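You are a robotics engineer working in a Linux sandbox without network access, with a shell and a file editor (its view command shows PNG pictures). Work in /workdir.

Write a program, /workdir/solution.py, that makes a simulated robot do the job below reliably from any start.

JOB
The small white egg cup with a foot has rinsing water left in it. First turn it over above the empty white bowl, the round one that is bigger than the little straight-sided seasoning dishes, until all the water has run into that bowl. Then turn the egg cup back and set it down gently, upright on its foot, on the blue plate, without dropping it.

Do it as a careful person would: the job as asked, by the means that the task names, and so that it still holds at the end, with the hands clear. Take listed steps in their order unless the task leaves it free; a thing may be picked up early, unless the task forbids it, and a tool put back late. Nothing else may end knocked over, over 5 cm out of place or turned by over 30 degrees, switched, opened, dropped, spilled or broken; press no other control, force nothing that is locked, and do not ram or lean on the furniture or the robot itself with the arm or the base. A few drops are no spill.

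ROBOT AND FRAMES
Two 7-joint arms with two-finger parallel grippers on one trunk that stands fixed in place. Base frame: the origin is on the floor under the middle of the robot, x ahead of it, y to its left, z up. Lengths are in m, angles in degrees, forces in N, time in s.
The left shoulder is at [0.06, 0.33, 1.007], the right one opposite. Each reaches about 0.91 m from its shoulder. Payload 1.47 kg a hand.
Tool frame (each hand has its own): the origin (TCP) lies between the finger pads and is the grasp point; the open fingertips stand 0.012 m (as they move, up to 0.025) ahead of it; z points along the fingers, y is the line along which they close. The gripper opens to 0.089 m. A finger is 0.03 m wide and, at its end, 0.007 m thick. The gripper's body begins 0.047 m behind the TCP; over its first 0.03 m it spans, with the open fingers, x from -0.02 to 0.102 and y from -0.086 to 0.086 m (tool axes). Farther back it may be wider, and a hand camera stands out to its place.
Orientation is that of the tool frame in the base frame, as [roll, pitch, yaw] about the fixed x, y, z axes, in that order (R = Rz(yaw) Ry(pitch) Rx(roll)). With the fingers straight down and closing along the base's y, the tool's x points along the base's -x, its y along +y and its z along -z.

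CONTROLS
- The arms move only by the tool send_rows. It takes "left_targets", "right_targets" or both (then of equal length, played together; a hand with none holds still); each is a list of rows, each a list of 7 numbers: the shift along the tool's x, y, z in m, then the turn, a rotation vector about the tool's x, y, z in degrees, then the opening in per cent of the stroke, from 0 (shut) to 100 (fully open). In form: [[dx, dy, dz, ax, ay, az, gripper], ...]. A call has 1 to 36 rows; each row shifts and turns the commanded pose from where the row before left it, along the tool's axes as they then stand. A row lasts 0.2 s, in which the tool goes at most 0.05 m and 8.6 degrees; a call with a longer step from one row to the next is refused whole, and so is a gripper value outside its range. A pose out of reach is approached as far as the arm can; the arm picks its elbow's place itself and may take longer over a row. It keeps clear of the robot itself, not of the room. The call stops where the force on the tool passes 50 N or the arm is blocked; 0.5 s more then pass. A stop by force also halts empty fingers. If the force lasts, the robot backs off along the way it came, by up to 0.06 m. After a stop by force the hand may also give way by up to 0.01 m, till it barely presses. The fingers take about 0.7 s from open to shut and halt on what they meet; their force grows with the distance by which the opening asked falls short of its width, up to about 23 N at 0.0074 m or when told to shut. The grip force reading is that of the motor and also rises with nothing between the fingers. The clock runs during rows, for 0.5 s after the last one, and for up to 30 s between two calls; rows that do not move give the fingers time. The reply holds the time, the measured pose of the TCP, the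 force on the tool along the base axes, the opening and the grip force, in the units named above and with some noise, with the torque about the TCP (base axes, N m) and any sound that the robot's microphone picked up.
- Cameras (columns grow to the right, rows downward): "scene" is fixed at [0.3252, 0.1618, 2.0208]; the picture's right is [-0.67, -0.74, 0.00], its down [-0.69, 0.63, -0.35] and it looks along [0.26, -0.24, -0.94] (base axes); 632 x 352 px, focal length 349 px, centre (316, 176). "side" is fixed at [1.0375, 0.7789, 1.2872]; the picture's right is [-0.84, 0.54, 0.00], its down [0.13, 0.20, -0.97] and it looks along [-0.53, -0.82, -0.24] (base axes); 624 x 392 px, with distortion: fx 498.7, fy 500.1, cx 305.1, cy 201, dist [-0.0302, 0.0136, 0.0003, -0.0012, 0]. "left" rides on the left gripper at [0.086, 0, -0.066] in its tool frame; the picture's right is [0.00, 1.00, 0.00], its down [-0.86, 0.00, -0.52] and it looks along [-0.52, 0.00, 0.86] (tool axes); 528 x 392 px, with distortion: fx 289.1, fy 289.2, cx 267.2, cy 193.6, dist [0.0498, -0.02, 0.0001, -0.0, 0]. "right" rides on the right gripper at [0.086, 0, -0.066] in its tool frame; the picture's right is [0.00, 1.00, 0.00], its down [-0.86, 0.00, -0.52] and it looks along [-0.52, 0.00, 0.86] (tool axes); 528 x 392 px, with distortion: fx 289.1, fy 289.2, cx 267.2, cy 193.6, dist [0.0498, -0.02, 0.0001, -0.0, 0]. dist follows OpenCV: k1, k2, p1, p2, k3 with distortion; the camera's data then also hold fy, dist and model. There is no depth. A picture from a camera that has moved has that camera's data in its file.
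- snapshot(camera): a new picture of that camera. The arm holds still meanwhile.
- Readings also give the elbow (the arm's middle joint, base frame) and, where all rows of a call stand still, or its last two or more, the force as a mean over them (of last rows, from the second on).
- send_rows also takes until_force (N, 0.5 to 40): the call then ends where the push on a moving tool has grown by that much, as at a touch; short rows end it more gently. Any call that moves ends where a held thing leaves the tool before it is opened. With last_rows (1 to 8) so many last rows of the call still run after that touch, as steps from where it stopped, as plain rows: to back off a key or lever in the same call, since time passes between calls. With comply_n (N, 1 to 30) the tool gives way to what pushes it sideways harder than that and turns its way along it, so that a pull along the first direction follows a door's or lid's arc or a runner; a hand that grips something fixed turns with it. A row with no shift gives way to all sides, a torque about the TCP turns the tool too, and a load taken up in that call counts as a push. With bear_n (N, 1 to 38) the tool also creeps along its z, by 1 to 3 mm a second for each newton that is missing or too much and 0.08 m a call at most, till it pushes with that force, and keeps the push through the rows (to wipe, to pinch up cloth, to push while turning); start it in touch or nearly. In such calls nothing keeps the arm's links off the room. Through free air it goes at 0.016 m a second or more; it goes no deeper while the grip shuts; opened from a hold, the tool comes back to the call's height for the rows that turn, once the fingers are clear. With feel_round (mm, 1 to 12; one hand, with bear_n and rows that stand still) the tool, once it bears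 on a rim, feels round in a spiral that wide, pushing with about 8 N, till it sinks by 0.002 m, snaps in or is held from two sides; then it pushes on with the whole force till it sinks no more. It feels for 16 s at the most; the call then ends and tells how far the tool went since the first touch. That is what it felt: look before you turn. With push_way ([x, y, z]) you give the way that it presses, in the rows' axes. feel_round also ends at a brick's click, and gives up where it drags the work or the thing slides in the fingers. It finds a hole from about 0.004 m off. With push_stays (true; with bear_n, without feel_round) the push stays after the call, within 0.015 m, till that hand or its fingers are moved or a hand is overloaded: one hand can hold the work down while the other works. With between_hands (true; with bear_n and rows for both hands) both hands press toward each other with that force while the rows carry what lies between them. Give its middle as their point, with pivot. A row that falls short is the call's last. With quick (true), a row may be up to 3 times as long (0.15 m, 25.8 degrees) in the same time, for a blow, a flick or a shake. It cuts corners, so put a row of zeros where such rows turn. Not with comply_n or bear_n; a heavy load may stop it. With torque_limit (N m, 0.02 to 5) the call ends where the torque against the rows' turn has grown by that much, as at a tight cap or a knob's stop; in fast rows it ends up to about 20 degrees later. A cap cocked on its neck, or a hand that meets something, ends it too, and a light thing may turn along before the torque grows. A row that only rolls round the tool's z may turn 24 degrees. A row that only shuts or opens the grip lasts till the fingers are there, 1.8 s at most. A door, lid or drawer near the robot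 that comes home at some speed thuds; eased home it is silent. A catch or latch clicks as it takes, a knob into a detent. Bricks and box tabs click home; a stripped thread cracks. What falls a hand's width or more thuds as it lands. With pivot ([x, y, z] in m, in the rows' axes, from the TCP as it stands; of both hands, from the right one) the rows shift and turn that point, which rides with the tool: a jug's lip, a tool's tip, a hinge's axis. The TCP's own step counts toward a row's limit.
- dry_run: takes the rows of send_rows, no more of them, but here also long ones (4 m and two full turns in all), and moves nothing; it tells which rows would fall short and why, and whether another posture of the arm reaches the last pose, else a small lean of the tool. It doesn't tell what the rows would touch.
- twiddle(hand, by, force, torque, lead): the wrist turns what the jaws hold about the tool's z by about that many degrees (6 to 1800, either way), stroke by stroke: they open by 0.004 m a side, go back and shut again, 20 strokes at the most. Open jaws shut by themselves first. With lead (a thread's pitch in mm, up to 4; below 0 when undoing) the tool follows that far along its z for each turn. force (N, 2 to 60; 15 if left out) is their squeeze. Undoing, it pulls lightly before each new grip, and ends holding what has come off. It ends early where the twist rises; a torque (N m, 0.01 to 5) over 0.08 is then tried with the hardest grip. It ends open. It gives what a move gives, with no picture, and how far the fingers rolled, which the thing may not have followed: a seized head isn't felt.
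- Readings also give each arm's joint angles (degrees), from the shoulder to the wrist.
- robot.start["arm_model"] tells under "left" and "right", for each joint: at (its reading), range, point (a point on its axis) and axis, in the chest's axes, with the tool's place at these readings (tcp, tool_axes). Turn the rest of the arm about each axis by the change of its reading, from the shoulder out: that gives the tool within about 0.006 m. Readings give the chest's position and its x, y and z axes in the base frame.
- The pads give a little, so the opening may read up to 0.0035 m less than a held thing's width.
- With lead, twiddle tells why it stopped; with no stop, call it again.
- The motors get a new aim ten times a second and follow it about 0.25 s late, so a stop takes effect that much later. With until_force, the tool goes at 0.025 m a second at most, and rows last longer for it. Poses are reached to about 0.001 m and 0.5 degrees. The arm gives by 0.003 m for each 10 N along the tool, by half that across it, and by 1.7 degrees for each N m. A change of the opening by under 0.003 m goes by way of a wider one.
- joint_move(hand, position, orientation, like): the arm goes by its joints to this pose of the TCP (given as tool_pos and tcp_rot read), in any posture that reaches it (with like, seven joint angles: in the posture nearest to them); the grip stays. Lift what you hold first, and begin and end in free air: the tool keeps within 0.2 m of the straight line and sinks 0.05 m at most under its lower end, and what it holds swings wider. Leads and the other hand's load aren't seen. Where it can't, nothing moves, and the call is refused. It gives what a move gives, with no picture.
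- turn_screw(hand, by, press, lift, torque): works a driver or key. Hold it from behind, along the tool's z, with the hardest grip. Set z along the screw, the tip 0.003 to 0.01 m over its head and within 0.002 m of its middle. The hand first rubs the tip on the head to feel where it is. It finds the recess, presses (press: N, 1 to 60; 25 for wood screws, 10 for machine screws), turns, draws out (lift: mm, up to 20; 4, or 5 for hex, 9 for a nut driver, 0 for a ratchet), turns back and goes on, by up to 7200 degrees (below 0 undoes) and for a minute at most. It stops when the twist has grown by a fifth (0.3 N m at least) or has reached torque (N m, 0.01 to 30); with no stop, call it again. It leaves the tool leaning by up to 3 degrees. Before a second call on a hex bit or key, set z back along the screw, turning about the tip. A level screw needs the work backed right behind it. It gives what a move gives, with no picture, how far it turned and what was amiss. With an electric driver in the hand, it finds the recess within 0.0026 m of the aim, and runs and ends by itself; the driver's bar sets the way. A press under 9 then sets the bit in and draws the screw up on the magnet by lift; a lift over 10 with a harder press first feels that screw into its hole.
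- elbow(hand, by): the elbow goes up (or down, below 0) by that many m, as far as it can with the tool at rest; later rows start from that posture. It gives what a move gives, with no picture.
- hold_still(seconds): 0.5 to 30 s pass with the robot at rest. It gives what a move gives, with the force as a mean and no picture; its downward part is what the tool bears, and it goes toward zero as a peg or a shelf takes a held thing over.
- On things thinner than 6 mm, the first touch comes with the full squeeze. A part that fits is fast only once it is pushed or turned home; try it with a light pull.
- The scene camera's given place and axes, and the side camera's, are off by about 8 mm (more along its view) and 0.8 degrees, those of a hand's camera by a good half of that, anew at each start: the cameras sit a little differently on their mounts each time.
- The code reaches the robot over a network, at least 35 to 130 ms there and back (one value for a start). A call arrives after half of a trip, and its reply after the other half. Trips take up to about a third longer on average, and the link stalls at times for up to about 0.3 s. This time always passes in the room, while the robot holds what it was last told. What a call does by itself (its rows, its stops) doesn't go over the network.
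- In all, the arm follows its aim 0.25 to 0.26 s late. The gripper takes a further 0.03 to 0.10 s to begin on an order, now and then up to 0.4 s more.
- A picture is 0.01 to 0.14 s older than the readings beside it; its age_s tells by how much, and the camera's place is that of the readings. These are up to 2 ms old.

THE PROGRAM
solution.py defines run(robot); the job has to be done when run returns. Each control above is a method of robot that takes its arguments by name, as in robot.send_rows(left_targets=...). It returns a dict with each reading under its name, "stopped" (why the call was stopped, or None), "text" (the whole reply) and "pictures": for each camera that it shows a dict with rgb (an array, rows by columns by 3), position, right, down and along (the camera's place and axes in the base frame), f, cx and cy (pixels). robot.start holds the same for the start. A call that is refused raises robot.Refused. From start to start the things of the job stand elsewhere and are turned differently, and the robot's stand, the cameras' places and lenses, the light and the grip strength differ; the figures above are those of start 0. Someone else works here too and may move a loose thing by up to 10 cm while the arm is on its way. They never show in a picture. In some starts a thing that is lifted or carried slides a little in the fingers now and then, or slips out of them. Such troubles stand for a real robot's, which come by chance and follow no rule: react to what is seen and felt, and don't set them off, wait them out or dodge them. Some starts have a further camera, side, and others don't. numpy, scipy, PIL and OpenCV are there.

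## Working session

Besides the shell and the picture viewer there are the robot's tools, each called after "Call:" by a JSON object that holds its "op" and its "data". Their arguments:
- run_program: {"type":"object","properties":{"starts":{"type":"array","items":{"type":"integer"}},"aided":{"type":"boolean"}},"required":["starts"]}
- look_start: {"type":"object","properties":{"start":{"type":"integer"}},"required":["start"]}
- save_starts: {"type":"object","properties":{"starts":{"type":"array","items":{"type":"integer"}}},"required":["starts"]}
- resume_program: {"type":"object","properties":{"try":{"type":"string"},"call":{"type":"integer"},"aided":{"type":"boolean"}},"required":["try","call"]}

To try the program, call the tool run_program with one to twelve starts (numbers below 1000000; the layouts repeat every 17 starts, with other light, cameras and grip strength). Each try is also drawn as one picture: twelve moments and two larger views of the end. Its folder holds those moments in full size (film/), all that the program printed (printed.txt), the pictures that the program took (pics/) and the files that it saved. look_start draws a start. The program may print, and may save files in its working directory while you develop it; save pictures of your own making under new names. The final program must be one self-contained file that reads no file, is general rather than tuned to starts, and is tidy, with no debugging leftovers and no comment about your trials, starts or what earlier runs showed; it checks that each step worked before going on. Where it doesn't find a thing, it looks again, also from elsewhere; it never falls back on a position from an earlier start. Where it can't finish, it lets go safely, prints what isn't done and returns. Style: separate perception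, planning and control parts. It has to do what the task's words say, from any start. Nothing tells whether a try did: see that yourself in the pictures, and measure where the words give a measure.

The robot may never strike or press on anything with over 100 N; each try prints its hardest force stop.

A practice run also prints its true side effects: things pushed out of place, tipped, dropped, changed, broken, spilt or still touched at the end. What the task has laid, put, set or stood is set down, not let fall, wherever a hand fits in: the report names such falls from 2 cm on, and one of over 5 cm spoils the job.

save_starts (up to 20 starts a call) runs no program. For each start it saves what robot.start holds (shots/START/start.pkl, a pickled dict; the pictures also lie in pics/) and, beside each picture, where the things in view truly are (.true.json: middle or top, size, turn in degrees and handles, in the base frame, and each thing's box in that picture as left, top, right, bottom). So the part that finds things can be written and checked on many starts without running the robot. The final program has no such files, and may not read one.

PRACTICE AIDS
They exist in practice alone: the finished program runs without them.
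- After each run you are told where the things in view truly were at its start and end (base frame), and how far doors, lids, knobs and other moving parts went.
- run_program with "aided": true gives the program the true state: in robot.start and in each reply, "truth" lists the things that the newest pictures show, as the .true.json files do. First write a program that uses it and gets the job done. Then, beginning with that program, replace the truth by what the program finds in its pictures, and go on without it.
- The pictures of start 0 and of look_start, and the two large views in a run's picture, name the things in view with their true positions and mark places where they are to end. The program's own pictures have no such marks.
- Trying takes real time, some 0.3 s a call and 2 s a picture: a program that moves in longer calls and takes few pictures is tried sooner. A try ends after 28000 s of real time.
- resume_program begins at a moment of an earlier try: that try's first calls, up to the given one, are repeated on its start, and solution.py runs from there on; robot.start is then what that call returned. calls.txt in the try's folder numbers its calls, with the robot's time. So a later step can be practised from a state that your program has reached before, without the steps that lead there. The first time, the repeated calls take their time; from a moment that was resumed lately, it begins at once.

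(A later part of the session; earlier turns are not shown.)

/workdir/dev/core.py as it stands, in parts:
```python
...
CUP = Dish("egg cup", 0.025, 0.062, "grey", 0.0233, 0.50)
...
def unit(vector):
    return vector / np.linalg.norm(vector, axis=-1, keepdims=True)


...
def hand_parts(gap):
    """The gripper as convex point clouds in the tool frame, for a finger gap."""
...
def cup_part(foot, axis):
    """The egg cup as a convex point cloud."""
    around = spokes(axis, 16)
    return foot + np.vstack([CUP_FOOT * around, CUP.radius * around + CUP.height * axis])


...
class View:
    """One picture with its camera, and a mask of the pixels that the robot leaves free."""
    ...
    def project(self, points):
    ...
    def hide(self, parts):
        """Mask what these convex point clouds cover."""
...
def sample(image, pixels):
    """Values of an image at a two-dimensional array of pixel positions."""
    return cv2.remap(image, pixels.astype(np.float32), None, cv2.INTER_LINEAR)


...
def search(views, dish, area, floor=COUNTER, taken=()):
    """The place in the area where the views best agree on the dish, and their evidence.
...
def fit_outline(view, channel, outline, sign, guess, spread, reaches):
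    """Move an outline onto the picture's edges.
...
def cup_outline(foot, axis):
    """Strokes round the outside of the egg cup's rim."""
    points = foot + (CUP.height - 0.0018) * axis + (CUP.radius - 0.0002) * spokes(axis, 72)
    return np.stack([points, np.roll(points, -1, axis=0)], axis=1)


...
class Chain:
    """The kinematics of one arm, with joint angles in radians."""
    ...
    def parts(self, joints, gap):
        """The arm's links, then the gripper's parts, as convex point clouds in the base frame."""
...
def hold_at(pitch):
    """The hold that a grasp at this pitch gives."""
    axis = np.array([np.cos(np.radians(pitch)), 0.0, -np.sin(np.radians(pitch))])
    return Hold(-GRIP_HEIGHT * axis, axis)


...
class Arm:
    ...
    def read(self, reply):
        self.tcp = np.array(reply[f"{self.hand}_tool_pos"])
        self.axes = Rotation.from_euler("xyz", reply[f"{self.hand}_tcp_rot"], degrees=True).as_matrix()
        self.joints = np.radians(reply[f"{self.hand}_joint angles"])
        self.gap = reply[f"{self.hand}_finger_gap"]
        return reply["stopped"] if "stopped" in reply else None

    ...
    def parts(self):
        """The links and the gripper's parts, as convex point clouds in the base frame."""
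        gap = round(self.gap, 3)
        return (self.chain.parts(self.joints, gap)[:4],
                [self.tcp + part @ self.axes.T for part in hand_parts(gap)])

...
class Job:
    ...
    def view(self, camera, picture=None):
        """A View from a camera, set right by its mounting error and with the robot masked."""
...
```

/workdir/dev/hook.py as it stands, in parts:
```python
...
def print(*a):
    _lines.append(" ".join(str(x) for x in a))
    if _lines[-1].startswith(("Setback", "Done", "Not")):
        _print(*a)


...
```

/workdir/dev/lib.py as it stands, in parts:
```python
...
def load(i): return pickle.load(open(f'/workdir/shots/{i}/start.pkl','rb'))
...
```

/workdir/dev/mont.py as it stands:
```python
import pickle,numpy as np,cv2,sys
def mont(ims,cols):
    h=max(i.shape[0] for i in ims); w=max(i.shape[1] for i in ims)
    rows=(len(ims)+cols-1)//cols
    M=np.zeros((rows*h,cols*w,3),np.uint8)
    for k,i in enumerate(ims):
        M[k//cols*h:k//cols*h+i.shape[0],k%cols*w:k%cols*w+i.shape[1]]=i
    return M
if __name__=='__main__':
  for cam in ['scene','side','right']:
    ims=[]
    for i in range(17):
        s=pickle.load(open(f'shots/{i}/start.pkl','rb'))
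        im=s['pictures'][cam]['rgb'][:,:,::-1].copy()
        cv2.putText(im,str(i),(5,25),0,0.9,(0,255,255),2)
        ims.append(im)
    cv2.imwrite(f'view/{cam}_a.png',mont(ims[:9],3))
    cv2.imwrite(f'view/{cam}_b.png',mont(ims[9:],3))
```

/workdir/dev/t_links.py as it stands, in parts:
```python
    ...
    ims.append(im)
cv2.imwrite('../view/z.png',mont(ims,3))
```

```bash
cd /workdir; for r in runs/010_start*; do echo == $r; grep -E "TRUTH|Setback|Not" $r/notes.txt; grep -E "hold|open" $r/notes.txt | sed 's/.*true mid//' | tr -d '\n' | sed 's/nominal/n/g;s/tilt/t/g'; echo; done; du -sh runs
```

```text
== runs/010_start1005
 [-15.3   2.3   7.5] t 0 n 0.0 [-15.2   0.9   8.9] t 1 n 0.3 [-15.6   0.2   8.2] t 1 n 0.5 [-15.   -0.    8.5] t 1 n 0.2 [-15.6   0.3   8.4] t 19 n 18.2 [-14.8   0.6   8.8] t 165 n 164.7 [-15.8   0.6   8. ] t 1 n 0.2 [-16.    0.5   8.5] t 1 n 0.3 [-15.    0.2   8.1] t 1 n 0.2
== runs/010_start101
 [-15.2   0.4   8.4] t 0 n 0.0 [-15.4   0.3   8.4] t 0 n 0.1 [-15.3  -0.1   8.8] t 0 n 0.1 [-15.5  -0.1   8.3] t 0 n 0.2 [-15.1  -0.5   8.5] t 18 n 18.4 [-15.1  -0.2   9. ] t 165 n 165.2 [-15.2   0.1   7.9] t 0 n 0.1 [-14.8   0.8   8.3] t 1 n 0.1 [-15.5  -0.4   8.6] t 0 n 0.2
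== runs/010_start12
 [-15.8  -0.6  10.6] t 0 n 0.0 [-15.6   0.3  10. ] t 0 n 0.4 [-15.5  -0.6  10.4] t 1 n 0.3 [-16.2  -0.1  10.6] t 0 n 0.2 [-15.   -0.7  10. ] t 19 n 18.5 [-15.    0.2  10.8] t 165 n 165.1 [-15.6  -0.1  11.2] t 0 n 0.3 [-15.5   0.2  11.4] t 0 n 0.2 [-15.3  -0.6  11.5] t 0 n 0.4
== runs/010_start13
 [-18.8   2.    8.5] t 0 n 0.0 [-17.6   0.9   8.9] t 1 n 0.0 [-17.3   1.    8.1] t 1 n 0.1 [-17.5   0.2   8.7] t 1 n 0.2 [-17.4   0.2   8.7] t 19 n 18.2 [-17.3   0.4   8.9] t 166 n 165.2 [-17.6   0.2   7.8] t 1 n 0.1 [-17.7   1.1   8.9] t 1 n 0.2 [-16.9   0.3   8.7] t 1 n 0.2
== runs/010_start14
 [-17.6   2.1   8.5] t 0 n 0.0 [-17.    0.3   9.3] t 1 n 0.3 [-17.3   0.4   8.7] t 1 n 0.1 [-16.3  -0.1   8.7] t 1 n 0.1 [-17.4   0.6   9. ] t 19 n 18.2 [-16.6   0.7   9.1] t 165 n 165.0 [-16.6  -0.    9.2] t 0 n 0.2 [-16.    0.2   9.2] t 1 n 0.2 [-16.9   0.8   9.3] t 0 n 0.4
== runs/010_start16
 [-13.4   1.9   7.2] t 0 n 0.0 [-13.3   0.1   7.6] t 0 n 0.3 [-13.2   0.1   7.2] t 1 n 0.2 [-13.2   0.6   7.7] t 1 n 0.0 [-13.6  -0.1   6.7] t 18 n 18.7 [-13.7   0.4   7.3] t 164 n 165.1 [-13.2  -0.6   7.5] t 1 n 0.0 [-13.2  -0.3   8. ] t 1 n 0.3 [-13.6   0.6   7.7] t 0 n 0.2
== runs/010_start2006
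 [-17.3  -0.3   8. ] t 0 n 0.0 [-16.9  -0.3   8.2] t 0 n 0.0 [-16.5  -0.2   7.8] t 0 n 0.0 [-16.6   0.1   8. ] t 0 n 0.2 [-16.6  -0.4   8.1] t 18 n 18.2 [-16.5  -0.4   8.6] t 164 n 164.6 [-16.7   0.1   8.7] t 0 n 0.3 [-16.   -0.8   8.3] t 1 n 0.1 [-16.5  -0.    9. ] t 0 n 0.2
== runs/010_start202
   TRUTH call 54 send_rows: egg cup [754. -63. 931.] -> [ 816. -106.  931.] tilt 0 tcp [ 659.1   -9.  1139. ]
   TRUTH call 55 snapshot: egg cup [ 816. -106.  931.] -> [ 826. -113.  931.] tilt 0 tcp [692.4 -26.6 992.4]
Setback: the egg cup has been moved.
 [-16.7   0.3   8.5] t 0 n 0.0 [-15.1   0.4   8.3] t 0 n 0.0 [-15.    0.1   8.3] t 0 n 0.0 [-15.1   0.6   7.7] t 0 n 0.1 [-15.   -0.4   8.5] t 19 n 18.3 [-15.   -0.1   8. ] t 165 n 165.0 [-15.5   0.5   8.7] t 0 n 0.3 [-15.    0.6   8.7] t 1 n 0.3 [-15.4   0.2   8.2] t 0 n 0.2 [-16.9   3.3   7.9] t 0 n 0.0 [-16.9   0.5   8.8] t 0 n 0.2 [-16.9   0.2   8. ] t 1 n 0.2 [-17.4   0.4   8.3] t 0 n 0.1 [-17.2   0.6   8.7] t 0 n 0.4
== runs/010_start30007
 [-15.7   0.1   7.6] t 0 n 0.0 [-14.4   0.    7.2] t 0 n 0.4 [-14.5   0.2   7. ] t 0 n 0.0 [-14.7   0.1   7.7] t 1 n 0.1 [-14.7  -0.1   7.4] t 18 n 18.2 [-14.6  -0.1   8.1] t 165 n 165.0 [-15.    0.1   7.4] t 0 n 0.4 [-14.5   0.4   7.2] t 1 n 0.3 [-15.4  -0.1   7.2] t 0 n 0.1
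== runs/010_start303
 [-16.1   0.7   9.7] t 0 n 0.0 [-15.5  -0.1  10. ] t 0 n 0.3 [-15.5  -0.7  10. ] t 1 n 0.2 [-16.6   0.2   9.3] t 0 n 0.0 [-15.3   0.7   9.7] t 18 n 18.4 [-16.    0.5   9.7] t 165 n 164.8 [-15.6   0.6   9.6] t 1 n 0.1 [-15.9   0.5   9.9] t 1 n 0.2 [-15.7   0.6   9.7] t 0 n 0.2
== runs/010_start400008
 [-14.9   0.1   7.7] t 0 n 0.0 [-13.4   0.3   6.7] t 0 n 0.4 [-14.    0.2   6.6] t 0 n 0.4 [-13.2   0.8   7.3] t 0 n 0.2 [-14.1  -0.3   6.1] t 18 n 18.2 [-12.8  -0.3   6.6] t 165 n 164.8 [-14.   -0.5   7.1] t 1 n 0.1 [-13.2   0.1   7.2] t 1 n 0.3 [-13.5  -0.3   6.6] t 0 n 0.2 [-20.4   3.5   6.2] t 0 n 0.0 [-20.1   0.8   6.5] t 1 n 0.3 [-20.    0.8   6.2] t 1 n 0.2 [-19.6   0.1   5.9] t 1 n 0.4 [-20.6   0.3   5.9] t 1 n 0.2
== runs/010_start404
 [-16.2  -0.3   7.6] t 0 n 0.0 [-15.6  -0.3   7.9] t 0 n 0.3 [-15.4  -0.2   7.4] t 0 n 0.2 [-15.2  -0.    7.6] t 1 n 0.2 [-15.2   0.6   7.7] t 18 n 18.5 [-15.4   0.3   7.5] t 164 n 164.9 [-15.1   0.2   7.6] t 0 n 0.4 [-14.9   0.1   7.9] t 1 n 0.2 [-15.7  -0.    7.4] t 0 n 0.1
1.1G	runs
```

```bash
cd /workdir; df -h . | tail -1; sed -n 18,40p runs/010_start202/notes.txt | cut -c1-150; cat > dev/logs.py <<'EOF'
import pickle,glob,numpy as np
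from core import *
def logs(pat='*'):
    for f in sorted(glob.glob(f'/workdir/runs/{pat}/log.pkl')):
        d=pickle.load(open(f,'rb'))
        if isinstance(d,tuple): yield f.split('/')[-2],d[0],d[1]
def view_of(start,e,held=False):
    cam=e['cam'];A=e['arms']
    v=View(e['pic'],A[cam]['axes']@e['mounts'][cam],0.008) if cam in A else View(e['pic'],e['mounts'][cam])
    for h,a in A.items():
        g=round(a['gap'],3);grip=[a['tcp']+p@a['axes'].T for p in hand_parts(g)]
        v.hide(grip if h==cam else Chain(start,h).parts(a['joints'],g)[:4]+grip)
    if held and e['hold']:
        a=A[e['hand']];v.hide([a['tcp']+cup_part(*e['hold'])@a['axes'].T])
    return v
EOF
cd dev; cat > t_held.py <<'EOF'
from logs import *
from mont import mont
ims=[];keep=[]
for name,start,L in logs():
    H=[e for e in L if e['cam']==e['hand'] and 'egg cup' in e['truth'] and np.linalg.norm(e['truth']['egg cup']['centre']-e['arms'][e['hand']]['tcp'])<0.03]
    for e in H: keep.append((name,e))
pickle.dump(keep,open('held.pkl','wb'));print(len(keep))
rng=np.random.default_rng(0)
for k in rng.choice(len(keep),24,replace=False):
    name,e=keep[k];im=e['pic']['rgb'][192:392,150:390,::-1].copy();im=cv2.resize(im,None,fx=1.35,fy=1.35);cv2.putText(im,f"{name[9:]}:{e['n']}",(2,14),0,.5,(0,0,255),1);ims.append(im)
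cv2.imwrite('../view/z.png',mont(ims,6))
EOF
python3 t_held.py
```

```text
/dev/vda        252G  2.6G   79G   4% /
 36  55.7 hold gap 49.2 mid [-19.6   0.4  13.2] swing 32.4 sup 0.58 | true mid [-15.    0.6   8.7] tilt 1 nominal 0.3
   call 38 send_rows t=60.6: {'stopped': "stopped in row 14 (right hand): the force on the tool changed by as much as was asked; the commanded pose no
 38  60.6 touch stopped in row 14 (right hand): the force on the tool change [ 0.5 -0.5 -0.6]
 39  60.6 hold gap 49.2 mid [-27.    0.1  20.8] swing 28.3 sup 0.58 | true mid [-15.4   0.2   8.2] tilt 0 nominal 0.2
 44  63.8 look egg cup  ev 0.61 [-0.4 -0.6]
 48  65.8 look egg cup  ev 0.65 [0.7 0. ]
 48  65.8 look bowl     ev 0.83 [-0.9 -1.3]
 48  65.8 look plate    ev 1.58 [0.9 0.3]
 53  72.4 look egg cup  ev 0.66 [ 1.7 -0.8]
 53  72.4 look bowl     ev 1.32 [ 4.3 -3.7]
 53  72.4 look plate    ev 1.28 [2.2 0.8]
   TRUTH call 54 send_rows: egg cup [754. -63. 931.] -> [ 816. -106.  931.] tilt 0 tcp [ 659.1   -9.  1139. ]
   TRUTH call 55 snapshot: egg cup [ 816. -106.  931.] -> [ 826. -113.  931.] tilt 0 tcp [692.4 -26.6 992.4]
 57  74.9 look egg cup  ev 0.64 [2.6 1.3]
 57  74.9 look bowl     ev 0.79 [ 1.9 -3.7]
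 57  74.9 look plate    ev 1.27 [2.1 0.9]
Setback: the egg cup has been moved.
 57  74.9 lost
 62  77.9 look egg cup  ev 0.71 [3.2 0.1]
 62  77.9 look bowl     ev 1.26 [ 3.7 -3.4]
 62  77.9 look plate    ev 1.26 [2.1 0.9]
 66  80.0 look egg cup  ev 0.67 [2.2 0.9]
 66  80.0 look bowl     ev 1.21 [ 2.8 -3.3]
330
```

View /workdir/view/z.png

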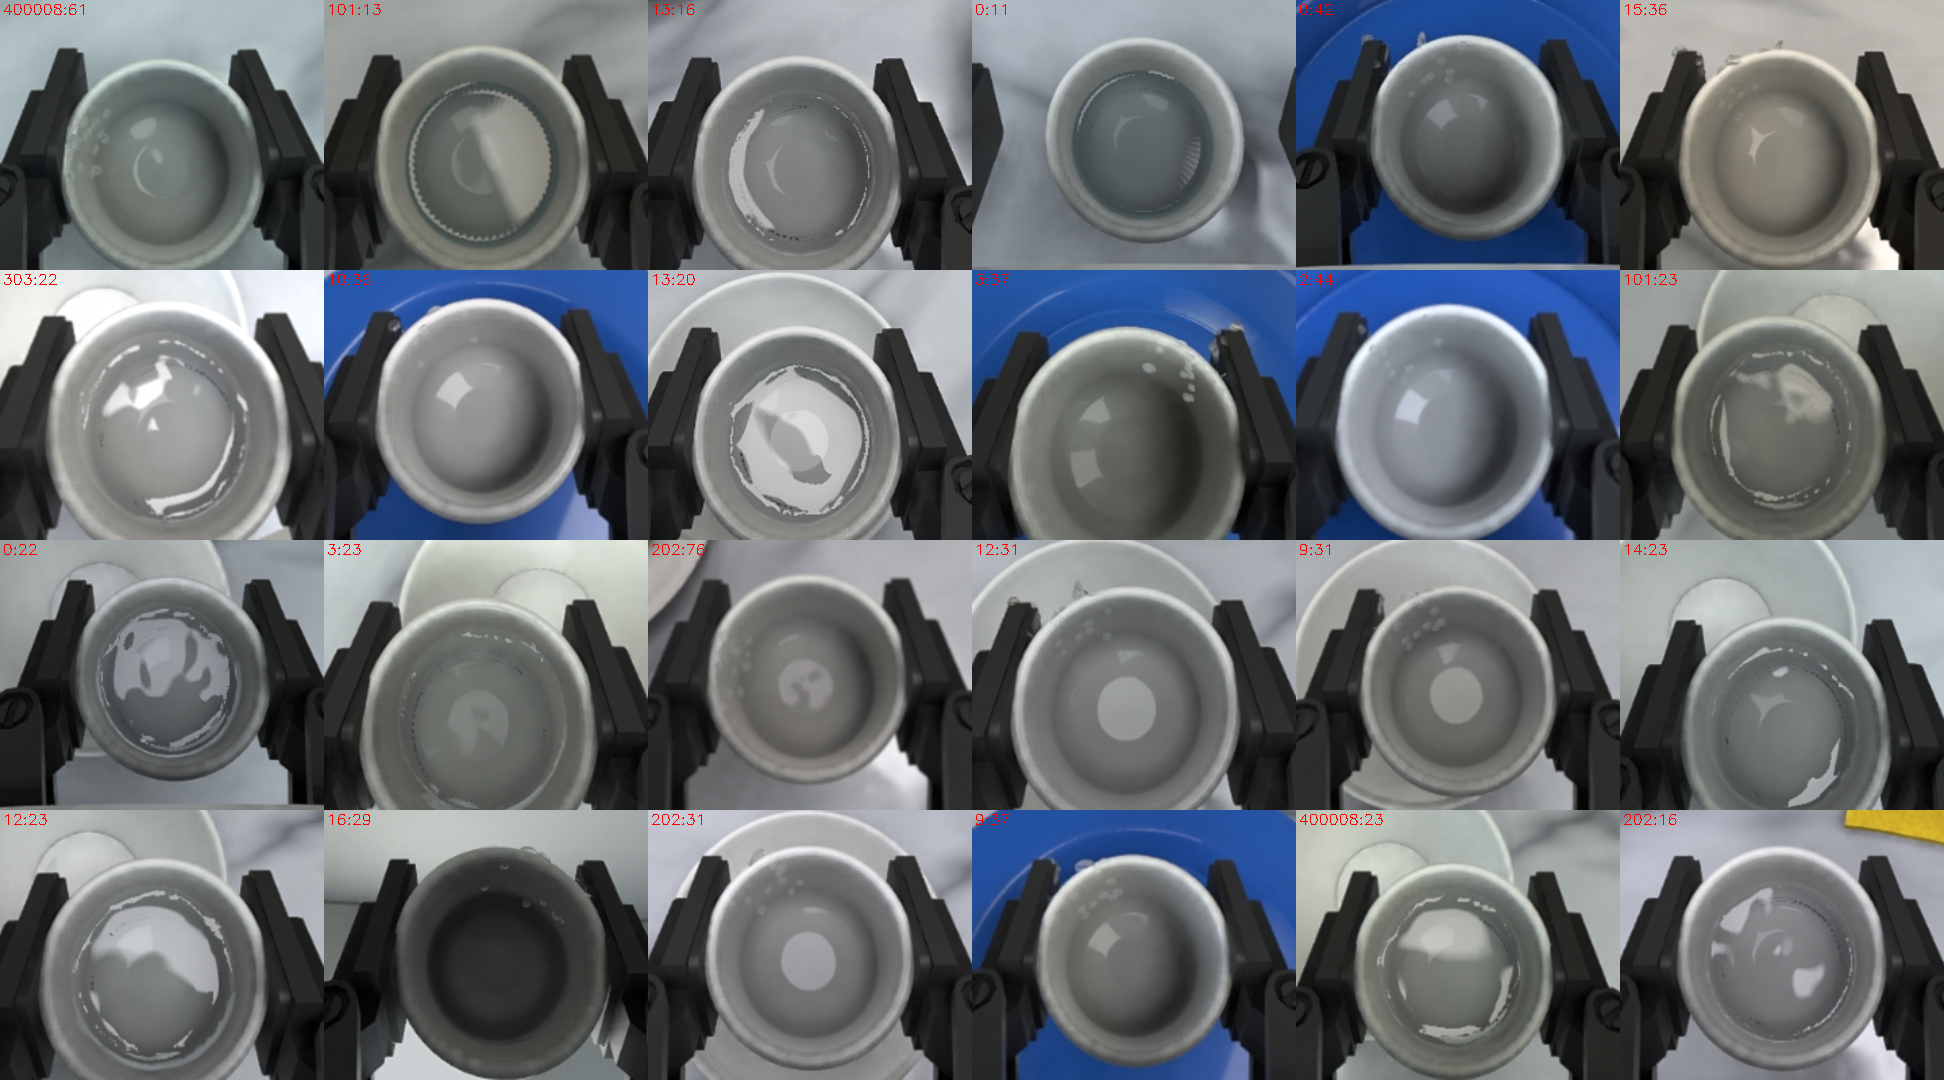

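```bash
cd /workdir/dev; cat > t_held2.py <<'EOF'
from logs import *
import time
np.set_printoptions(precision=1,suppress=True,linewidth=200)
keep=pickle.load(open('held.pkl','rb'))
def cup_in_hand(view, tcp, axes, foot, axis):
    def state(values):
        swung = Rotation.from_rotvec([0, values[3], 0]).apply(axis)
        return foot + CUP.height * (axis - swung) + values[:3], swung
    def outline(values):
        return tcp + cup_outline(*state(values)) @ axes.T
    steps=np.arange(-0.022, 0.022, 0.0007)
    shifts = np.array(list(product(steps, [0], steps)))
    strokes = view.project(outline(np.zeros(4)) + (shifts @ axes.T)[:, None, None])
    middle = strokes.mean(axis=2)
    out=unit(middle-middle.mean(axis=1,keepdims=True))
    grey = np.log(view.channels["grey"]+10)
    step = sample(grey, middle - 2 * out) - sample(grey, middle + 2 * out)
    step=np.where(step>0,step,-W*step)
    score = np.mean(step / (step + K) * sample(view.free, middle), axis=1)
    values, support = fit_outline(view, "grey", outline, 0, [*shifts[score.argmax()], 0],
                                  [0.003, 0.001, 0.003, 0.1], (5, 4, 3, 3))
    return *state(values), support,score.max()
for K,W in((0.3,0.5),):
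  R=[]
  for name,e in keep:
    a=e['arms'][e['hand']];v=View(e['pic'],a['axes']@e['mounts'][e['cam']])
    foot,axis,sup,sc=cup_in_hand(v,a['tcp'],a['axes'],*hold_at(30))
    t=e['truth']['egg cup'];mid=a['axes'].T@(t['centre']-a['tcp']);ax0=hold_at(30).axis
    rim=foot+.062*axis;trim=mid+.031*ax0;d=rim-trim
    R.append([d@ax0*1e3,d@[.5,0,.866]*1e3,d[1]*1e3,np.degrees(np.arctan2(-axis[2],axis[0]))-30,sup*100,sc*100,a['gap']*1e3,t['tilt'],e['n']])
  R=np.array(R)
  for m in (R[:,6]>60,(R[:,6]<60)&(R[:,7]<90),R[:,7]>90):
    print(K,W,m.sum(),'bad',(np.abs(R[m,0])>4).sum(),'\n',np.percentile(R[m],[0,5,50,95,100],axis=0))
  for (name,e),r in zip(keep,R):
    if abs(r[0])>4:print(name,r)
EOF
python3 t_held2.py
```

```text
0.3 0.5 27 bad 17 
 [[-17.2  -1.7  -3.5 -18.2  56.9  21.2  88.6   0.   11. ]
 [-16.    0.8  -3.1  -9.3  60.1  24.8  88.6   0.   11. ]
 [ -4.9   2.2  -0.7  -0.5  77.8  31.4  88.8   0.   11. ]
 [  1.2   8.3   1.4   4.6  92.6  41.2  89.2   0.   59. ]
 [  1.4   8.9   2.3   5.8  95.8  44.8  89.2   0.   72. ]]
0.3 0.5 279 bad 53 
 [[-25.4  -0.8  -2.1 -12.3  44.4  24.   47.7   0.   13. ]
 [ -5.7   0.4  -1.5  -8.7  58.3  32.1  47.7   0.   13. ]
 [ -0.1   2.   -0.2  -1.6  75.   43.5  48.9   1.   23. ]
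 [  1.3   4.7   1.2   3.5  94.4  60.1  49.5  18.   63.1]
 [  7.3  11.3   1.8   6.3 100.   70.6  49.5  19.   87. ]]
0.3 0.5 24 bad 3 
 [[ -4.4  -0.8  -1.5  -5.6  56.9  30.3  47.7 164.   29. ]
 [ -4.3  -0.6  -1.1  -5.   57.2  32.1  47.7 164.   29. ]
 [ -0.    1.2   0.    1.3  69.4  39.5  48.9 165.   29. ]
 [  1.3   4.    0.6   5.1  83.1  46.1  49.4 165.   30. ]
 [  2.1   4.5   0.8   6.   84.7  48.5  49.5 166.   30. ]]
008_start15 [-7.9  1.8  0.2  3.4 83.3 36.9 88.6  0.  11. ]
008_start15 [-6.1  3.4 -0.6 -5.7 84.7 43.7 49.2  1.  15. ]
008_start15 [-6.2  3.3 -0.7 -5.8 84.7 43.5 49.2  1.  16. ]
008_start15 [-5.4  2.9 -0.2 -4.8 88.9 44.  49.2 19.  22. ]
008_start15 [-5.8  2.7 -0.1 -4.6 86.1 43.2 49.2 19.  23. ]
008_start15 [-5.7  2.6 -0.7 -2.9 84.7 45.2 49.2  0.  31. ]
008_start15 [-6.   2.5 -0.7 -2.4 79.2 45.  49.2  0.  32. ]
008_start15 [-4.6  3.2 -0.4 -6.2 81.9 35.3 49.2  0.  36. ]
008_start15 [-7.6 -1.7 -1.2  4.8 72.2 24.2 88.7  0.  59. ]
009_start1 [-4.8  3.5  1.4 -5.  79.2 38.1 49.5  1.  13. ]
009_start1 [-5.5  3.3  0.9 -5.1 79.2 36.  49.5  0.  15. ]
009_start1 [-4.8  3.3  0.9 -5.3 75.  35.5 49.5  0.  16. ]
009_start1 [-4.9  2.1  0.4 -1.6 75.  34.4 49.5  0.  20. ]
009_start1 [-4.7  1.8  0.2 -0.3 86.1 40.8 49.5 18.  22. ]
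009_start1 [-5.   1.6  0.2  1.2 83.3 41.2 49.5 18.  23. ]
009_start1 [ -4.3   0.9   0.4   1.9  84.7  40.4  49.5 164.   30. ]
009_start1 [-4.6  2.   1.4 -2.7 79.2 33.  49.5  1.  33. ]
009_start1 [-4.7  1.7  1.3  0.  75.  34.1 49.5  1.  34. ]
009_start1 [-4.9  2.2  0.7  4.4 73.6 45.3 49.5  0.  39. ]
009_start1 [-5.1  3.2  1.1 -1.5 72.2 42.8 49.5  1.  44. ]
009_start10 [-17.2   8.9  -1.8   1.1  61.1  26.8  88.9   0.   11. ]
009_start10 [-4.2  1.7 -0.6  6.3 75.  44.1 47.9  1.  16. ]
009_start10 [-4.5  2.3 -0.7  5.8 69.4 47.2 47.9  0.  37. ]
009_start11 [-4.5  1.2  0.2 -1.9 77.8 35.2 88.7  0.  11. ]
009_start11 [ -4.1   2.   -0.3 -10.   86.1  42.2  48.2   1.   31. ]
009_start11 [ -4.1   2.   -0.3 -10.2  88.9  42.2  48.2   1.   32. ]
009_start2 [-5.4  2.2  1.3  1.  75.  30.  88.9  0.  11. ]
009_start3 [-5.3  2.  -1.3 -8.1 63.9 21.2 88.8  0.  11. ]
009_start3 [-14.4   6.    0.8  -3.2  56.9  25.8  49.3   0.   13. ]
009_start3 [-25.4   7.    0.4  -1.4  56.9  25.1  49.3   0.   15. ]
009_start3 [-23.8   7.   -0.1  -3.7  58.3  25.6  49.3   0.   16. ]
009_start3 [ 7.3 11.3  0.3  3.8 55.6 26.8 49.3  0.  20. ]
009_start3 [-4.9  1.7 -1.  -7.9 56.9 26.6 49.3 18.  22. ]
009_start3 [-4.6  1.2 -0.5 -4.1 61.1 28.  49.3 18.  23. ]
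009_start3 [-4.7  2.2 -0.9 -7.7 58.3 24.9 49.3  1.  31. ]
009_start3 [-15.5   5.    1.   -1.6  55.6  24.   49.3   1.   32. ]
009_start3 [-12.5   8.5   0.1  -8.9  44.4  32.1  49.3   0.   36. ]
009_start3 [-10.2   7.   -0.9  -9.   48.6  33.   49.3   0.   37. ]
009_start3 [-11.2   7.   -0.8  -5.9  45.8  33.4  49.3   0.   42. ]
009_start5 [-4.   1.7  0.5  1.3 63.9 30.7 48.8 18.  23. ]
009_start5 [-4.3  1.4  0.1  2.5 59.7 38.2 48.8  0.  36. ]
009_start6 [-5.3  3.5  0.1 -6.9 76.4 34.  49.4  0.  15. ]
009_start6 [-5.4  3.6  0.1 -6.8 75.  34.6 49.4  0.  16. ]
009_start6 [-5.   2.9  0.6 -6.3 73.6 34.3 49.4  1.  33. ]
009_start6 [-5.6  2.4  0.5 -6.3 75.  34.6 49.4  1.  34. ]
009_start7 [-16.7   8.4  -1.4  -0.5  56.9  28.4  88.7   0.   11. ]
009_start8 [-14.3   7.9   1.4 -18.2  70.8  27.9  88.8   0.   11. ]
010_start1005 [-4.9  2.9 -2.3 -5.8 72.2 31.2 89.   0.  11. ]
010_start12 [-4.5  2.2 -0.7 -1.  69.4 36.7 48.9  0.  13. ]
010_start12 [-4.3  2.2 -0.2 -3.7 72.2 36.3 48.9  0.  20. ]
010_start12 [-4.6  2.5 -0.6 -6.8 73.6 36.7 48.9 19.  23. ]
010_start13 [-4.9  2.3 -2.2  4.  77.8 34.2 89.2  0.  11. ]
010_start13 [-4.8  2.9  0.  -8.9 66.7 36.2 48.9  1.  20. ]
010_start13 [ -4.4  -0.8  -0.5   1.2  66.7  35.9  48.9 166.   30. ]
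010_start13 [-5.   3.5  0.  -8.4 65.3 36.4 48.9  1.  33. ]
010_start13 [-4.9  3.5  0.  -8.3 65.3 36.6 48.9  1.  34. ]
010_start14 [-5.7  2.  -1.   0.8 59.7 26.3 89.1  0.  11. ]
010_start14 [ -4.2  -0.   -1.2   0.7  56.9  31.8  49.4 165.   29. ]
010_start16 [-14.1   7.6  -1.2   0.7  68.1  30.6  88.6   0.   11. ]
010_start202 [-5.2  1.6 -0.7  5.8 83.3 34.9 88.6  0.  11. ]
010_start202 [-4.4  3.  -3.4 -6.9 87.5 38.  88.7  0.  72. ]
010_start202 [-4.1  2.  -0.9 -0.3 76.4 36.8 48.9  0.  74. ]
010_start202 [-4.6  1.9 -1.2 -1.8 81.9 36.4 48.9  1.  76. ]
010_start30007 [-6.1  1.5 -0.3  2.2 63.9 27.6 88.9  0.  11. ]
010_start303 [-5.4  2.8 -0.   2.8 62.5 31.7 48.9  0.  13. ]
010_start400008 [-4.5  4.  -3.5 -9.9 90.3 36.2 88.9  0.  59. ]
010_start400008 [ -5.3   4.3  -2.1 -11.   76.4  32.9  49.5   1.   61. ]
010_start400008 [ -4.1   4.1  -1.7 -11.6  66.7  32.   49.5   1.   63. ]
010_start400008 [ -4.3   4.1  -1.7 -11.   66.7  33.1  49.5   1.   64. ]
010_start400008 [-12.1   8.2  -0.4  -3.8  70.8  37.4  49.5   1.   68. ]
010_start400008 [-12.1   8.3  -0.4  -3.7  66.7  37.3  49.5   1.   69. ]
010_start400008 [-11.4   8.8  -0.2  -3.9  73.6  38.9  49.5   1.   74. ]
010_start404 [-6.4  1.1 -0.7  3.8 86.1 28.5 88.9  0.  11. ]
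```

Call:
{"op": "run_program", "data": {"starts": [17,18,19,20,21,22,23,24,25,26,27,28], "aided": true}}

```text
start 17: the program ran to its end; ended at 69 s after 51 calls; force stops 0; side effects: none; picture: runs/011_start17/film.png
truly, at the start (base frame, m): egg cup middle [0.654, -0.078, 0.931], turned 21.0 degrees; dip bowl middle [0.692, -0.36, 0.927], turned 20.0 degrees; dinner plate middle [0.665, 0.244, 0.912], turned -167.0 degrees
truly, at the end (base frame, m): egg cup middle [0.665, 0.246, 0.937], turned 42.0 degrees; dip bowl middle [0.692, -0.36, 0.927], turned 20.0 degrees; dinner plate middle [0.665, 0.244, 0.912], turned -167.0 degrees; kitchen scale tare button middle [0.884, 0.31, 0.919], slid to -0.0 (shut 0.0, open 0.002)
truly, parts that move: top drawer slides from 0 (shut) to 475 (open) mm: 0 at the start, 0 to 0 on the way, 0 at the end; second drawer slides from 0 (shut) to 475 (open) mm: 0 at the start, 0 to 0 on the way, 0 at the end; kitchen scale tare button slides from 0 (shut) to 2 (open) mm: -0 at the start, -0 to -0 on the way, -0 at the end
Done: the egg cup is emptied into the bowl and stands on the plate.

start 18: the program ran to its end; ended at 69 s after 53 calls; force stops 0; side effects: none; picture: runs/011_start18/film.png
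truly, at the start (base frame, m): egg cup middle [0.635, -0.12, 0.931], turned 154.0 degrees; dip bowl middle [0.715, 0.025, 0.927], turned -171.0 degrees; dinner plate middle [0.72, 0.305, 0.912], turned 1.0 degrees
truly, at the end (base frame, m): egg cup middle [0.72, 0.303, 0.937], turned 174.0 degrees; dip bowl middle [0.715, 0.025, 0.927], turned -171.0 degrees; dinner plate middle [0.72, 0.305, 0.912], turned 1.0 degrees; kitchen scale tare button middle [0.934, 0.36, 0.919], slid to -0.0 (shut 0.0, open 0.002)
truly, parts that move: top drawer slides from 0 (shut) to 475 (open) mm: 0 at the start, 0 to 0 on the way, 0 at the end; kitchen scale tare button slides from 0 (shut) to 2 (open) mm: -0 at the start, -0 to -0 on the way, -0 at the end
Done: the egg cup is emptied into the bowl and stands on the plate.

start 19: the program ran to its end; ended at 74 s after 53 calls; force stops 0; side effects: none; picture: runs/011_start19/film.png
truly, at the start (base frame, m): egg cup middle [0.681, -0.048, 0.931], turned 72.0 degrees; dip bowl middle [0.638, -0.204, 0.927], turned -123.0 degrees; dinner plate middle [0.661, 0.244, 0.912], turned 85.0 degrees
truly, at the end (base frame, m): egg cup middle [0.663, 0.244, 0.937], turned 107.0 degrees; dip bowl middle [0.638, -0.204, 0.927], turned -123.0 degrees; dinner plate middle [0.661, 0.244, 0.912], turned 85.0 degrees; kitchen scale tare button middle [0.884, 0.31, 0.919], slid to -0.0 (shut 0.0, open 0.002)
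truly, parts that move: kitchen scale tare button slides from 0 (shut) to 2 (open) mm: -0 at the start, -0 to -0 on the way, -0 at the end; top drawer slides from 0 (shut) to 475 (open) mm: 0 at the start, 0 to 0 on the way, 0 at the end
Done: the egg cup is emptied into the bowl and stands on the plate.

start 20: the program ran to its end; ended at 66 s after 51 calls; force stops 0; side effects: none; picture: runs/011_start20/film.png
truly, at the start (base frame, m): egg cup middle [0.588, -0.056, 0.931], turned -89.0 degrees; dip bowl middle [0.584, -0.243, 0.927], turned -94.0 degrees; dinner plate middle [0.601, 0.294, 0.912], turned -176.0 degrees
truly, at the end (base frame, m): egg cup middle [0.6, 0.293, 0.937], turned -71.0 degrees; dip bowl middle [0.584, -0.243, 0.927], turned -94.0 degrees; dinner plate middle [0.601, 0.294, 0.912], turned -176.0 degrees; kitchen scale tare button middle [0.834, 0.26, 0.919], slid to -0.0 (shut 0.0, open 0.002)
truly, parts that move: kitchen scale tare button slides from 0 (shut) to 2 (open) mm: -0 at the start, -0 to -0 on the way, -0 at the end; top drawer slides from 0 (shut) to 475 (open) mm: 0 at the start, 0 to 0 on the way, 0 at the end
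Done: the egg cup is emptied into the bowl and stands on the plate.

start 21: the program ran to its end; ended at 66 s after 51 calls; force stops 0; side effects: none; picture: runs/011_start21/film.png
truly, at the start (base frame, m): egg cup middle [0.73, -0.08, 0.931], turned 43.0 degrees; dip bowl middle [0.578, -0.205, 0.927], turned 169.0 degrees; dinner plate middle [0.609, 0.238, 0.912], turned 3.0 degrees
truly, at the end (base frame, m): egg cup middle [0.613, 0.237, 0.937], turned 51.0 degrees; dip bowl middle [0.578, -0.205, 0.927], turned 169.0 degrees; dinner plate middle [0.609, 0.238, 0.912], turned 3.0 degrees; kitchen scale tare button middle [0.834, 0.31, 0.919], slid to -0.0 (shut 0.0, open 0.002)
truly, parts that move: kitchen scale tare button slides from 0 (shut) to 2 (open) mm: -0 at the start, -0 to -0 on the way, -0 at the end; top drawer slides from 0 (shut) to 475 (open) mm: 0 at the start, 0 to 0 on the way, 0 at the end
Done: the egg cup is emptied into the bowl and stands on the plate.

start 22: the program ran to its end; ended at 72 s after 51 calls; force stops 0; side effects: none; picture: runs/011_start22/film.png
truly, at the start (base frame, m): egg cup middle [0.801, -0.038, 0.931], turned -119.0 degrees; dip bowl middle [0.646, -0.289, 0.927], turned -22.0 degrees; dinner plate middle [0.71, 0.16, 0.912], turned -90.0 degrees
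truly, at the end (base frame, m): egg cup middle [0.71, 0.159, 0.937], turned -118.0 degrees; dip bowl middle [0.646, -0.289, 0.927], turned -22.0 degrees; dinner plate middle [0.71, 0.16, 0.912], turned -90.0 degrees; kitchen scale tare button middle [0.884, 0.26, 0.919], slid to -0.0 (shut 0.0, open 0.002); roasted tomato middle [0.94, -0.048, 0.925], turned -20.0 degrees; spoon middle [0.94, 0.075, 0.909], turned -2.0 degrees; tongs middle [0.986, 0.185, 0.915], turned 2.0 degrees
truly, parts that move: kitchen scale tare button slides from 0 (shut) to 2 (open) mm: -0 at the start, -0 to -0 on the way, -0 at the end; top drawer slides from 0 (shut) to 475 (open) mm: 0 at the start, 0 to 0 on the way, 0 at the end
Done: the egg cup is emptied into the bowl and stands on the plate.

start 23: the program ran to its end; ended at 73 s after 53 calls; force stops 0; side effects: none; picture: runs/011_start23/film.png
truly, at the start (base frame, m): egg cup middle [0.584, -0.214, 0.931], turned -103.0 degrees; dip bowl middle [0.729, -0.157, 0.927], turned 155.0 degrees; dinner plate middle [0.682, 0.304, 0.912], turned 82.0 degrees
truly, at the end (base frame, m): egg cup middle [0.683, 0.304, 0.937], turned -25.0 degrees; dip bowl middle [0.729, -0.157, 0.927], turned 156.0 degrees; dinner plate middle [0.682, 0.304, 0.912], turned 82.0 degrees; kitchen scale tare button middle [0.884, 0.31, 0.919], slid to -0.0 (shut 0.0, open 0.002)
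truly, parts that move: top drawer slides from 0 (shut) to 475 (open) mm: 0 at the start, 0 to 0 on the way, 0 at the end; second drawer slides from 0 (shut) to 475 (open) mm: 0 at the start, 0 to 0 on the way, 0 at the end; kitchen scale tare button slides from 0 (shut) to 2 (open) mm: -0 at the start, -0 to -0 on the way, -0 at the end
Done: the egg cup is emptied into the bowl and stands on the plate.

start 24: the program ran to its end; ended at 73 s after 53 calls; force stops 0; side effects: none; picture: runs/011_start24/film.png
truly, at the start (base frame, m): egg cup middle [0.563, -0.144, 0.931], turned 98.0 degrees; dip bowl middle [0.646, -0.403, 0.927], turned 162.0 degrees; dinner plate middle [0.601, 0.16, 0.912], turned -92.0 degrees
truly, at the end (base frame, m): egg cup middle [0.601, 0.159, 0.937], turned 150.0 degrees; dip bowl middle [0.646, -0.403, 0.927], turned 162.0 degrees; dinner plate middle [0.601, 0.16, 0.912], turned -92.0 degrees; kitchen scale tare button middle [0.834, 0.31, 0.919], slid to -0.0 (shut 0.0, open 0.002)
truly, parts that move: top drawer slides from 0 (shut) to 475 (open) mm: 0 at the start, 0 to 0 on the way, 0 at the end; second drawer slides from 0 (shut) to 475 (open) mm: 0 at the start, 0 to 0 on the way, 0 at the end; kitchen scale tare button slides from 0 (shut) to 2 (open) mm: -0 at the start, -0 to -0 on the way, -0 at the end; left cupboard door turns from 0 (shut) to 108 (open) degrees: 0 at the start, 0 to 0 on the way, 0 at the end
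Done: the egg cup is emptied into the bowl and stands on the plate.

start 25: the program ran to its end; ended at 71 s after 53 calls; force stops 0; side effects: none; picture: runs/011_start25/film.png
truly, at the start (base frame, m): egg cup middle [0.601, -0.071, 0.931], turned 12.0 degrees; dip bowl middle [0.653, -0.212, 0.927], turned 44.0 degrees; dinner plate middle [0.656, 0.279, 0.912], turned 177.0 degrees
truly, at the end (base frame, m): egg cup middle [0.654, 0.279, 0.937], turned 61.0 degrees; dip bowl middle [0.653, -0.212, 0.927], turned 44.0 degrees; dinner plate middle [0.656, 0.279, 0.912], turned 177.0 degrees; kitchen scale tare button middle [0.884, 0.36, 0.919], slid to -0.0 (shut 0.0, open 0.002)
truly, parts that move: top drawer slides from 0 (shut) to 475 (open) mm: 0 at the start, 0 to 0 on the way, 0 at the end; second drawer slides from 0 (shut) to 475 (open) mm: 0 at the start, 0 to 0 on the way, 0 at the end; kitchen scale tare button slides from 0 (shut) to 2 (open) mm: -0 at the start, -0 to -0 on the way, -0 at the end
Done: the egg cup is emptied into the bowl and stands on the plate.

start 26: the program ran to its end; ended at 73 s after 52 calls; force stops 0; side effects: none; picture: runs/011_start26/film.png
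truly, at the start (base frame, m): egg cup middle [0.588, 0.049, 0.931], turned 10.0 degrees; dip bowl middle [0.655, -0.293, 0.927], turned 169.0 degrees; dinner plate middle [0.71, 0.26, 0.912], turned -90.0 degrees
truly, at the end (base frame, m): egg cup middle [0.712, 0.26, 0.937], turned 1.0 degrees; dip bowl middle [0.655, -0.293, 0.927], turned 169.0 degrees; dinner plate middle [0.71, 0.26, 0.912], turned -90.0 degrees; kitchen scale tare button middle [0.884, 0.36, 0.919], slid to -0.0 (shut 0.0, open 0.002); roasted tomato middle [0.94, 0.052, 0.925], turned -20.0 degrees; spoon middle [0.94, 0.175, 0.909], turned -2.0 degrees; tongs middle [0.986, 0.285, 0.915], turned 2.0 degrees
truly, parts that move: kitchen scale tare button slides from 0 (shut) to 2 (open) mm: -0 at the start, -0 to -0 on the way, -0 at the end; top drawer slides from 0 (shut) to 475 (open) mm: 0 at the start, 0 to 0 on the way, 0 at the end; second drawer slides from 0 (shut) to 475 (open) mm: 0 at the start, 0 to 0 on the way, 0 at the end
Done: the egg cup is emptied into the bowl and stands on the plate.

start 27: the program ran to its end; ended at 69 s after 51 calls; force stops 0; side effects: none; picture: runs/011_start27/film.png
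truly, at the start (base frame, m): egg cup middle [0.663, -0.184, 0.931], turned 92.0 degrees; dip bowl middle [0.745, -0.456, 0.927], turned -105.0 degrees; dinner plate middle [0.738, 0.067, 0.912], turned 86.0 degrees
truly, at the end (base frame, m): egg cup middle [0.739, 0.067, 0.937], turned 107.0 degrees; dip bowl middle [0.745, -0.456, 0.927], turned -105.0 degrees; dinner plate middle [0.738, 0.067, 0.912], turned 86.0 degrees; roasted tomato middle [0.99, -0.048, 0.925], turned -20.0 degrees; roasted tomato middle [0.992, -0.112, 0.925], turned 35.0 degrees; kitchen scale tare button middle [0.934, 0.26, 0.919], slid to -0.0 (shut 0.0, open 0.002); side plate middle [1.01, -0.08, 0.91], turned -90.0 degrees; spoon middle [0.99, 0.075, 0.909], turned -2.0 degrees
truly, parts that move: top drawer slides from 0 (shut) to 475 (open) mm: 0 at the start, 0 to 0 on the way, 0 at the end; second drawer slides from 0 (shut) to 475 (open) mm: 0 at the start, 0 to 0 on the way, 0 at the end; kitchen scale tare button slides from 0 (shut) to 2 (open) mm: -0 at the start, -0 to -0 on the way, -0 at the end
Done: the egg cup is emptied into the bowl and stands on the plate.

start 28: the program ran to its end; ended at 74 s after 51 calls; force stops 0; side effects: none; picture: runs/011_start28/film.png
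truly, at the start (base frame, m): egg cup middle [0.659, -0.055, 0.931], turned -144.0 degrees; dip bowl middle [0.67, -0.436, 0.927], turned 30.0 degrees; dinner plate middle [0.664, 0.228, 0.912], turned 101.0 degrees
truly, at the end (base frame, m): egg cup middle [0.666, 0.227, 0.937], turned -123.0 degrees; dip bowl middle [0.67, -0.436, 0.927], turned 30.0 degrees; dinner plate middle [0.664, 0.228, 0.912], turned 101.0 degrees; kitchen scale tare button middle [0.884, 0.26, 0.919], slid to -0.0 (shut 0.0, open 0.002)
truly, parts that move: kitchen scale tare button slides from 0 (shut) to 2 (open) mm: -0 at the start, -0 to -0 on the way, -0 at the end; top drawer slides from 0 (shut) to 475 (open) mm: 0 at the start, 0 to 0 on the way, 0 at the end; second drawer slides from 0 (shut) to 475 (open) mm: 0 at the start, 0 to 0 on the way, 0 at the end
Done: the egg cup is emptied into the bowl and stands on the plate.
```

```bash
cd /workdir; cat > dev/summ.py <<'EOF'
import sys,glob,re,numpy as np
for r in sorted(glob.glob(f'/workdir/runs/{sys.argv[1]}*')):
    try: L=open(r+'/notes.txt').read().splitlines()
    except FileNotFoundError: continue
    M=[];D=[]
    for l in L:
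        m=re.search(r'hold.*true mid \[(.*?)\] tilt (\d+) nominal ([\d.]+)',l)
        if m: M.append([float(x) for x in m.group(1).split()]);D.append(abs(float(m.group(2))-float(m.group(3))))
    ev=[l[:170] for l in L if re.search('TRUTH|Setback|Not|heard|reach',l)]
    E={}
    for l in L:
        m=re.search(r'look (egg cup|bowl|plate) +ev (-?[\d.]+) \[(.*?)\]',l)
        if m: E.setdefault(m.group(1),[]).append((float(m.group(2)),np.hypot(*[float(x) for x in m.group(3).split()][:2])))
    print(r.split('/')[-1],'slide',np.ptp(M,axis=0).round(1) if M else None,'dtilt',round(max(D),1) if D else None,' '.join(f'{k[:3]} ev>={min(e for e,_ in v):.2f} err<={max(d for _,d in v):.0f}' for k,v in E.items()),*['\n    '+e for e in ev])
EOF
python3 dev/summ.py 011; grep -c . runs/011_start19/notes.txt
```

```text
011_start17 slide [0.7 1.3 0.6] dtilt 0.9 egg ev>=0.72 err<=2 bow ev>=0.67 err<=10 pla ev>=1.10 err<=6
011_start18 slide [1.1 1.6 1. ] dtilt 0.9 egg ev>=0.66 err<=2 bow ev>=0.74 err<=2 pla ev>=1.03 err<=2
011_start19 slide [1.3 1.  1.8] dtilt 0.7 egg ev>=0.75 err<=2 bow ev>=0.79 err<=2 pla ev>=1.16 err<=3
011_start20 slide [1.1 1.  0.8] dtilt 0.8 egg ev>=0.55 err<=2 bow ev>=0.66 err<=4 pla ev>=1.30 err<=3
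011_start21 slide [1.1 1.5 1.2] dtilt 0.8 egg ev>=0.38 err<=2 bow ev>=0.63 err<=6 pla ev>=1.25 err<=5
011_start22 slide [1.7 1.9 0.9] dtilt 0.9 egg ev>=0.66 err<=1 bow ev>=0.84 err<=5 pla ev>=0.90 err<=5
011_start23 slide [0.7 1.6 0.9] dtilt 0.9 egg ev>=0.67 err<=2 bow ev>=0.94 err<=4 pla ev>=0.78 err<=4
011_start24 slide [1.  1.6 1.4] dtilt 0.9 egg ev>=0.57 err<=2 bow ev>=0.65 err<=3 pla ev>=0.75 err<=4
011_start25 slide [0.8 1.  1.1] dtilt 0.9 egg ev>=0.59 err<=3 bow ev>=0.62 err<=6 pla ev>=0.66 err<=3
011_start26 slide [0.9 1.  0.6] dtilt 0.8 egg ev>=0.57 err<=2 bow ev>=0.90 err<=3 pla ev>=0.94 err<=8
011_start27 slide [1.5 0.7 0.6] dtilt 1.0 egg ev>=0.64 err<=5 bow ev>=0.65 err<=7 pla ev>=0.75 err<=6
011_start28 slide [0.8 1.  0.9] dtilt 1.0 egg ev>=0.52 err<=2 bow ev>=0.82 err<=7 pla ev>=0.80 err<=12
28
```

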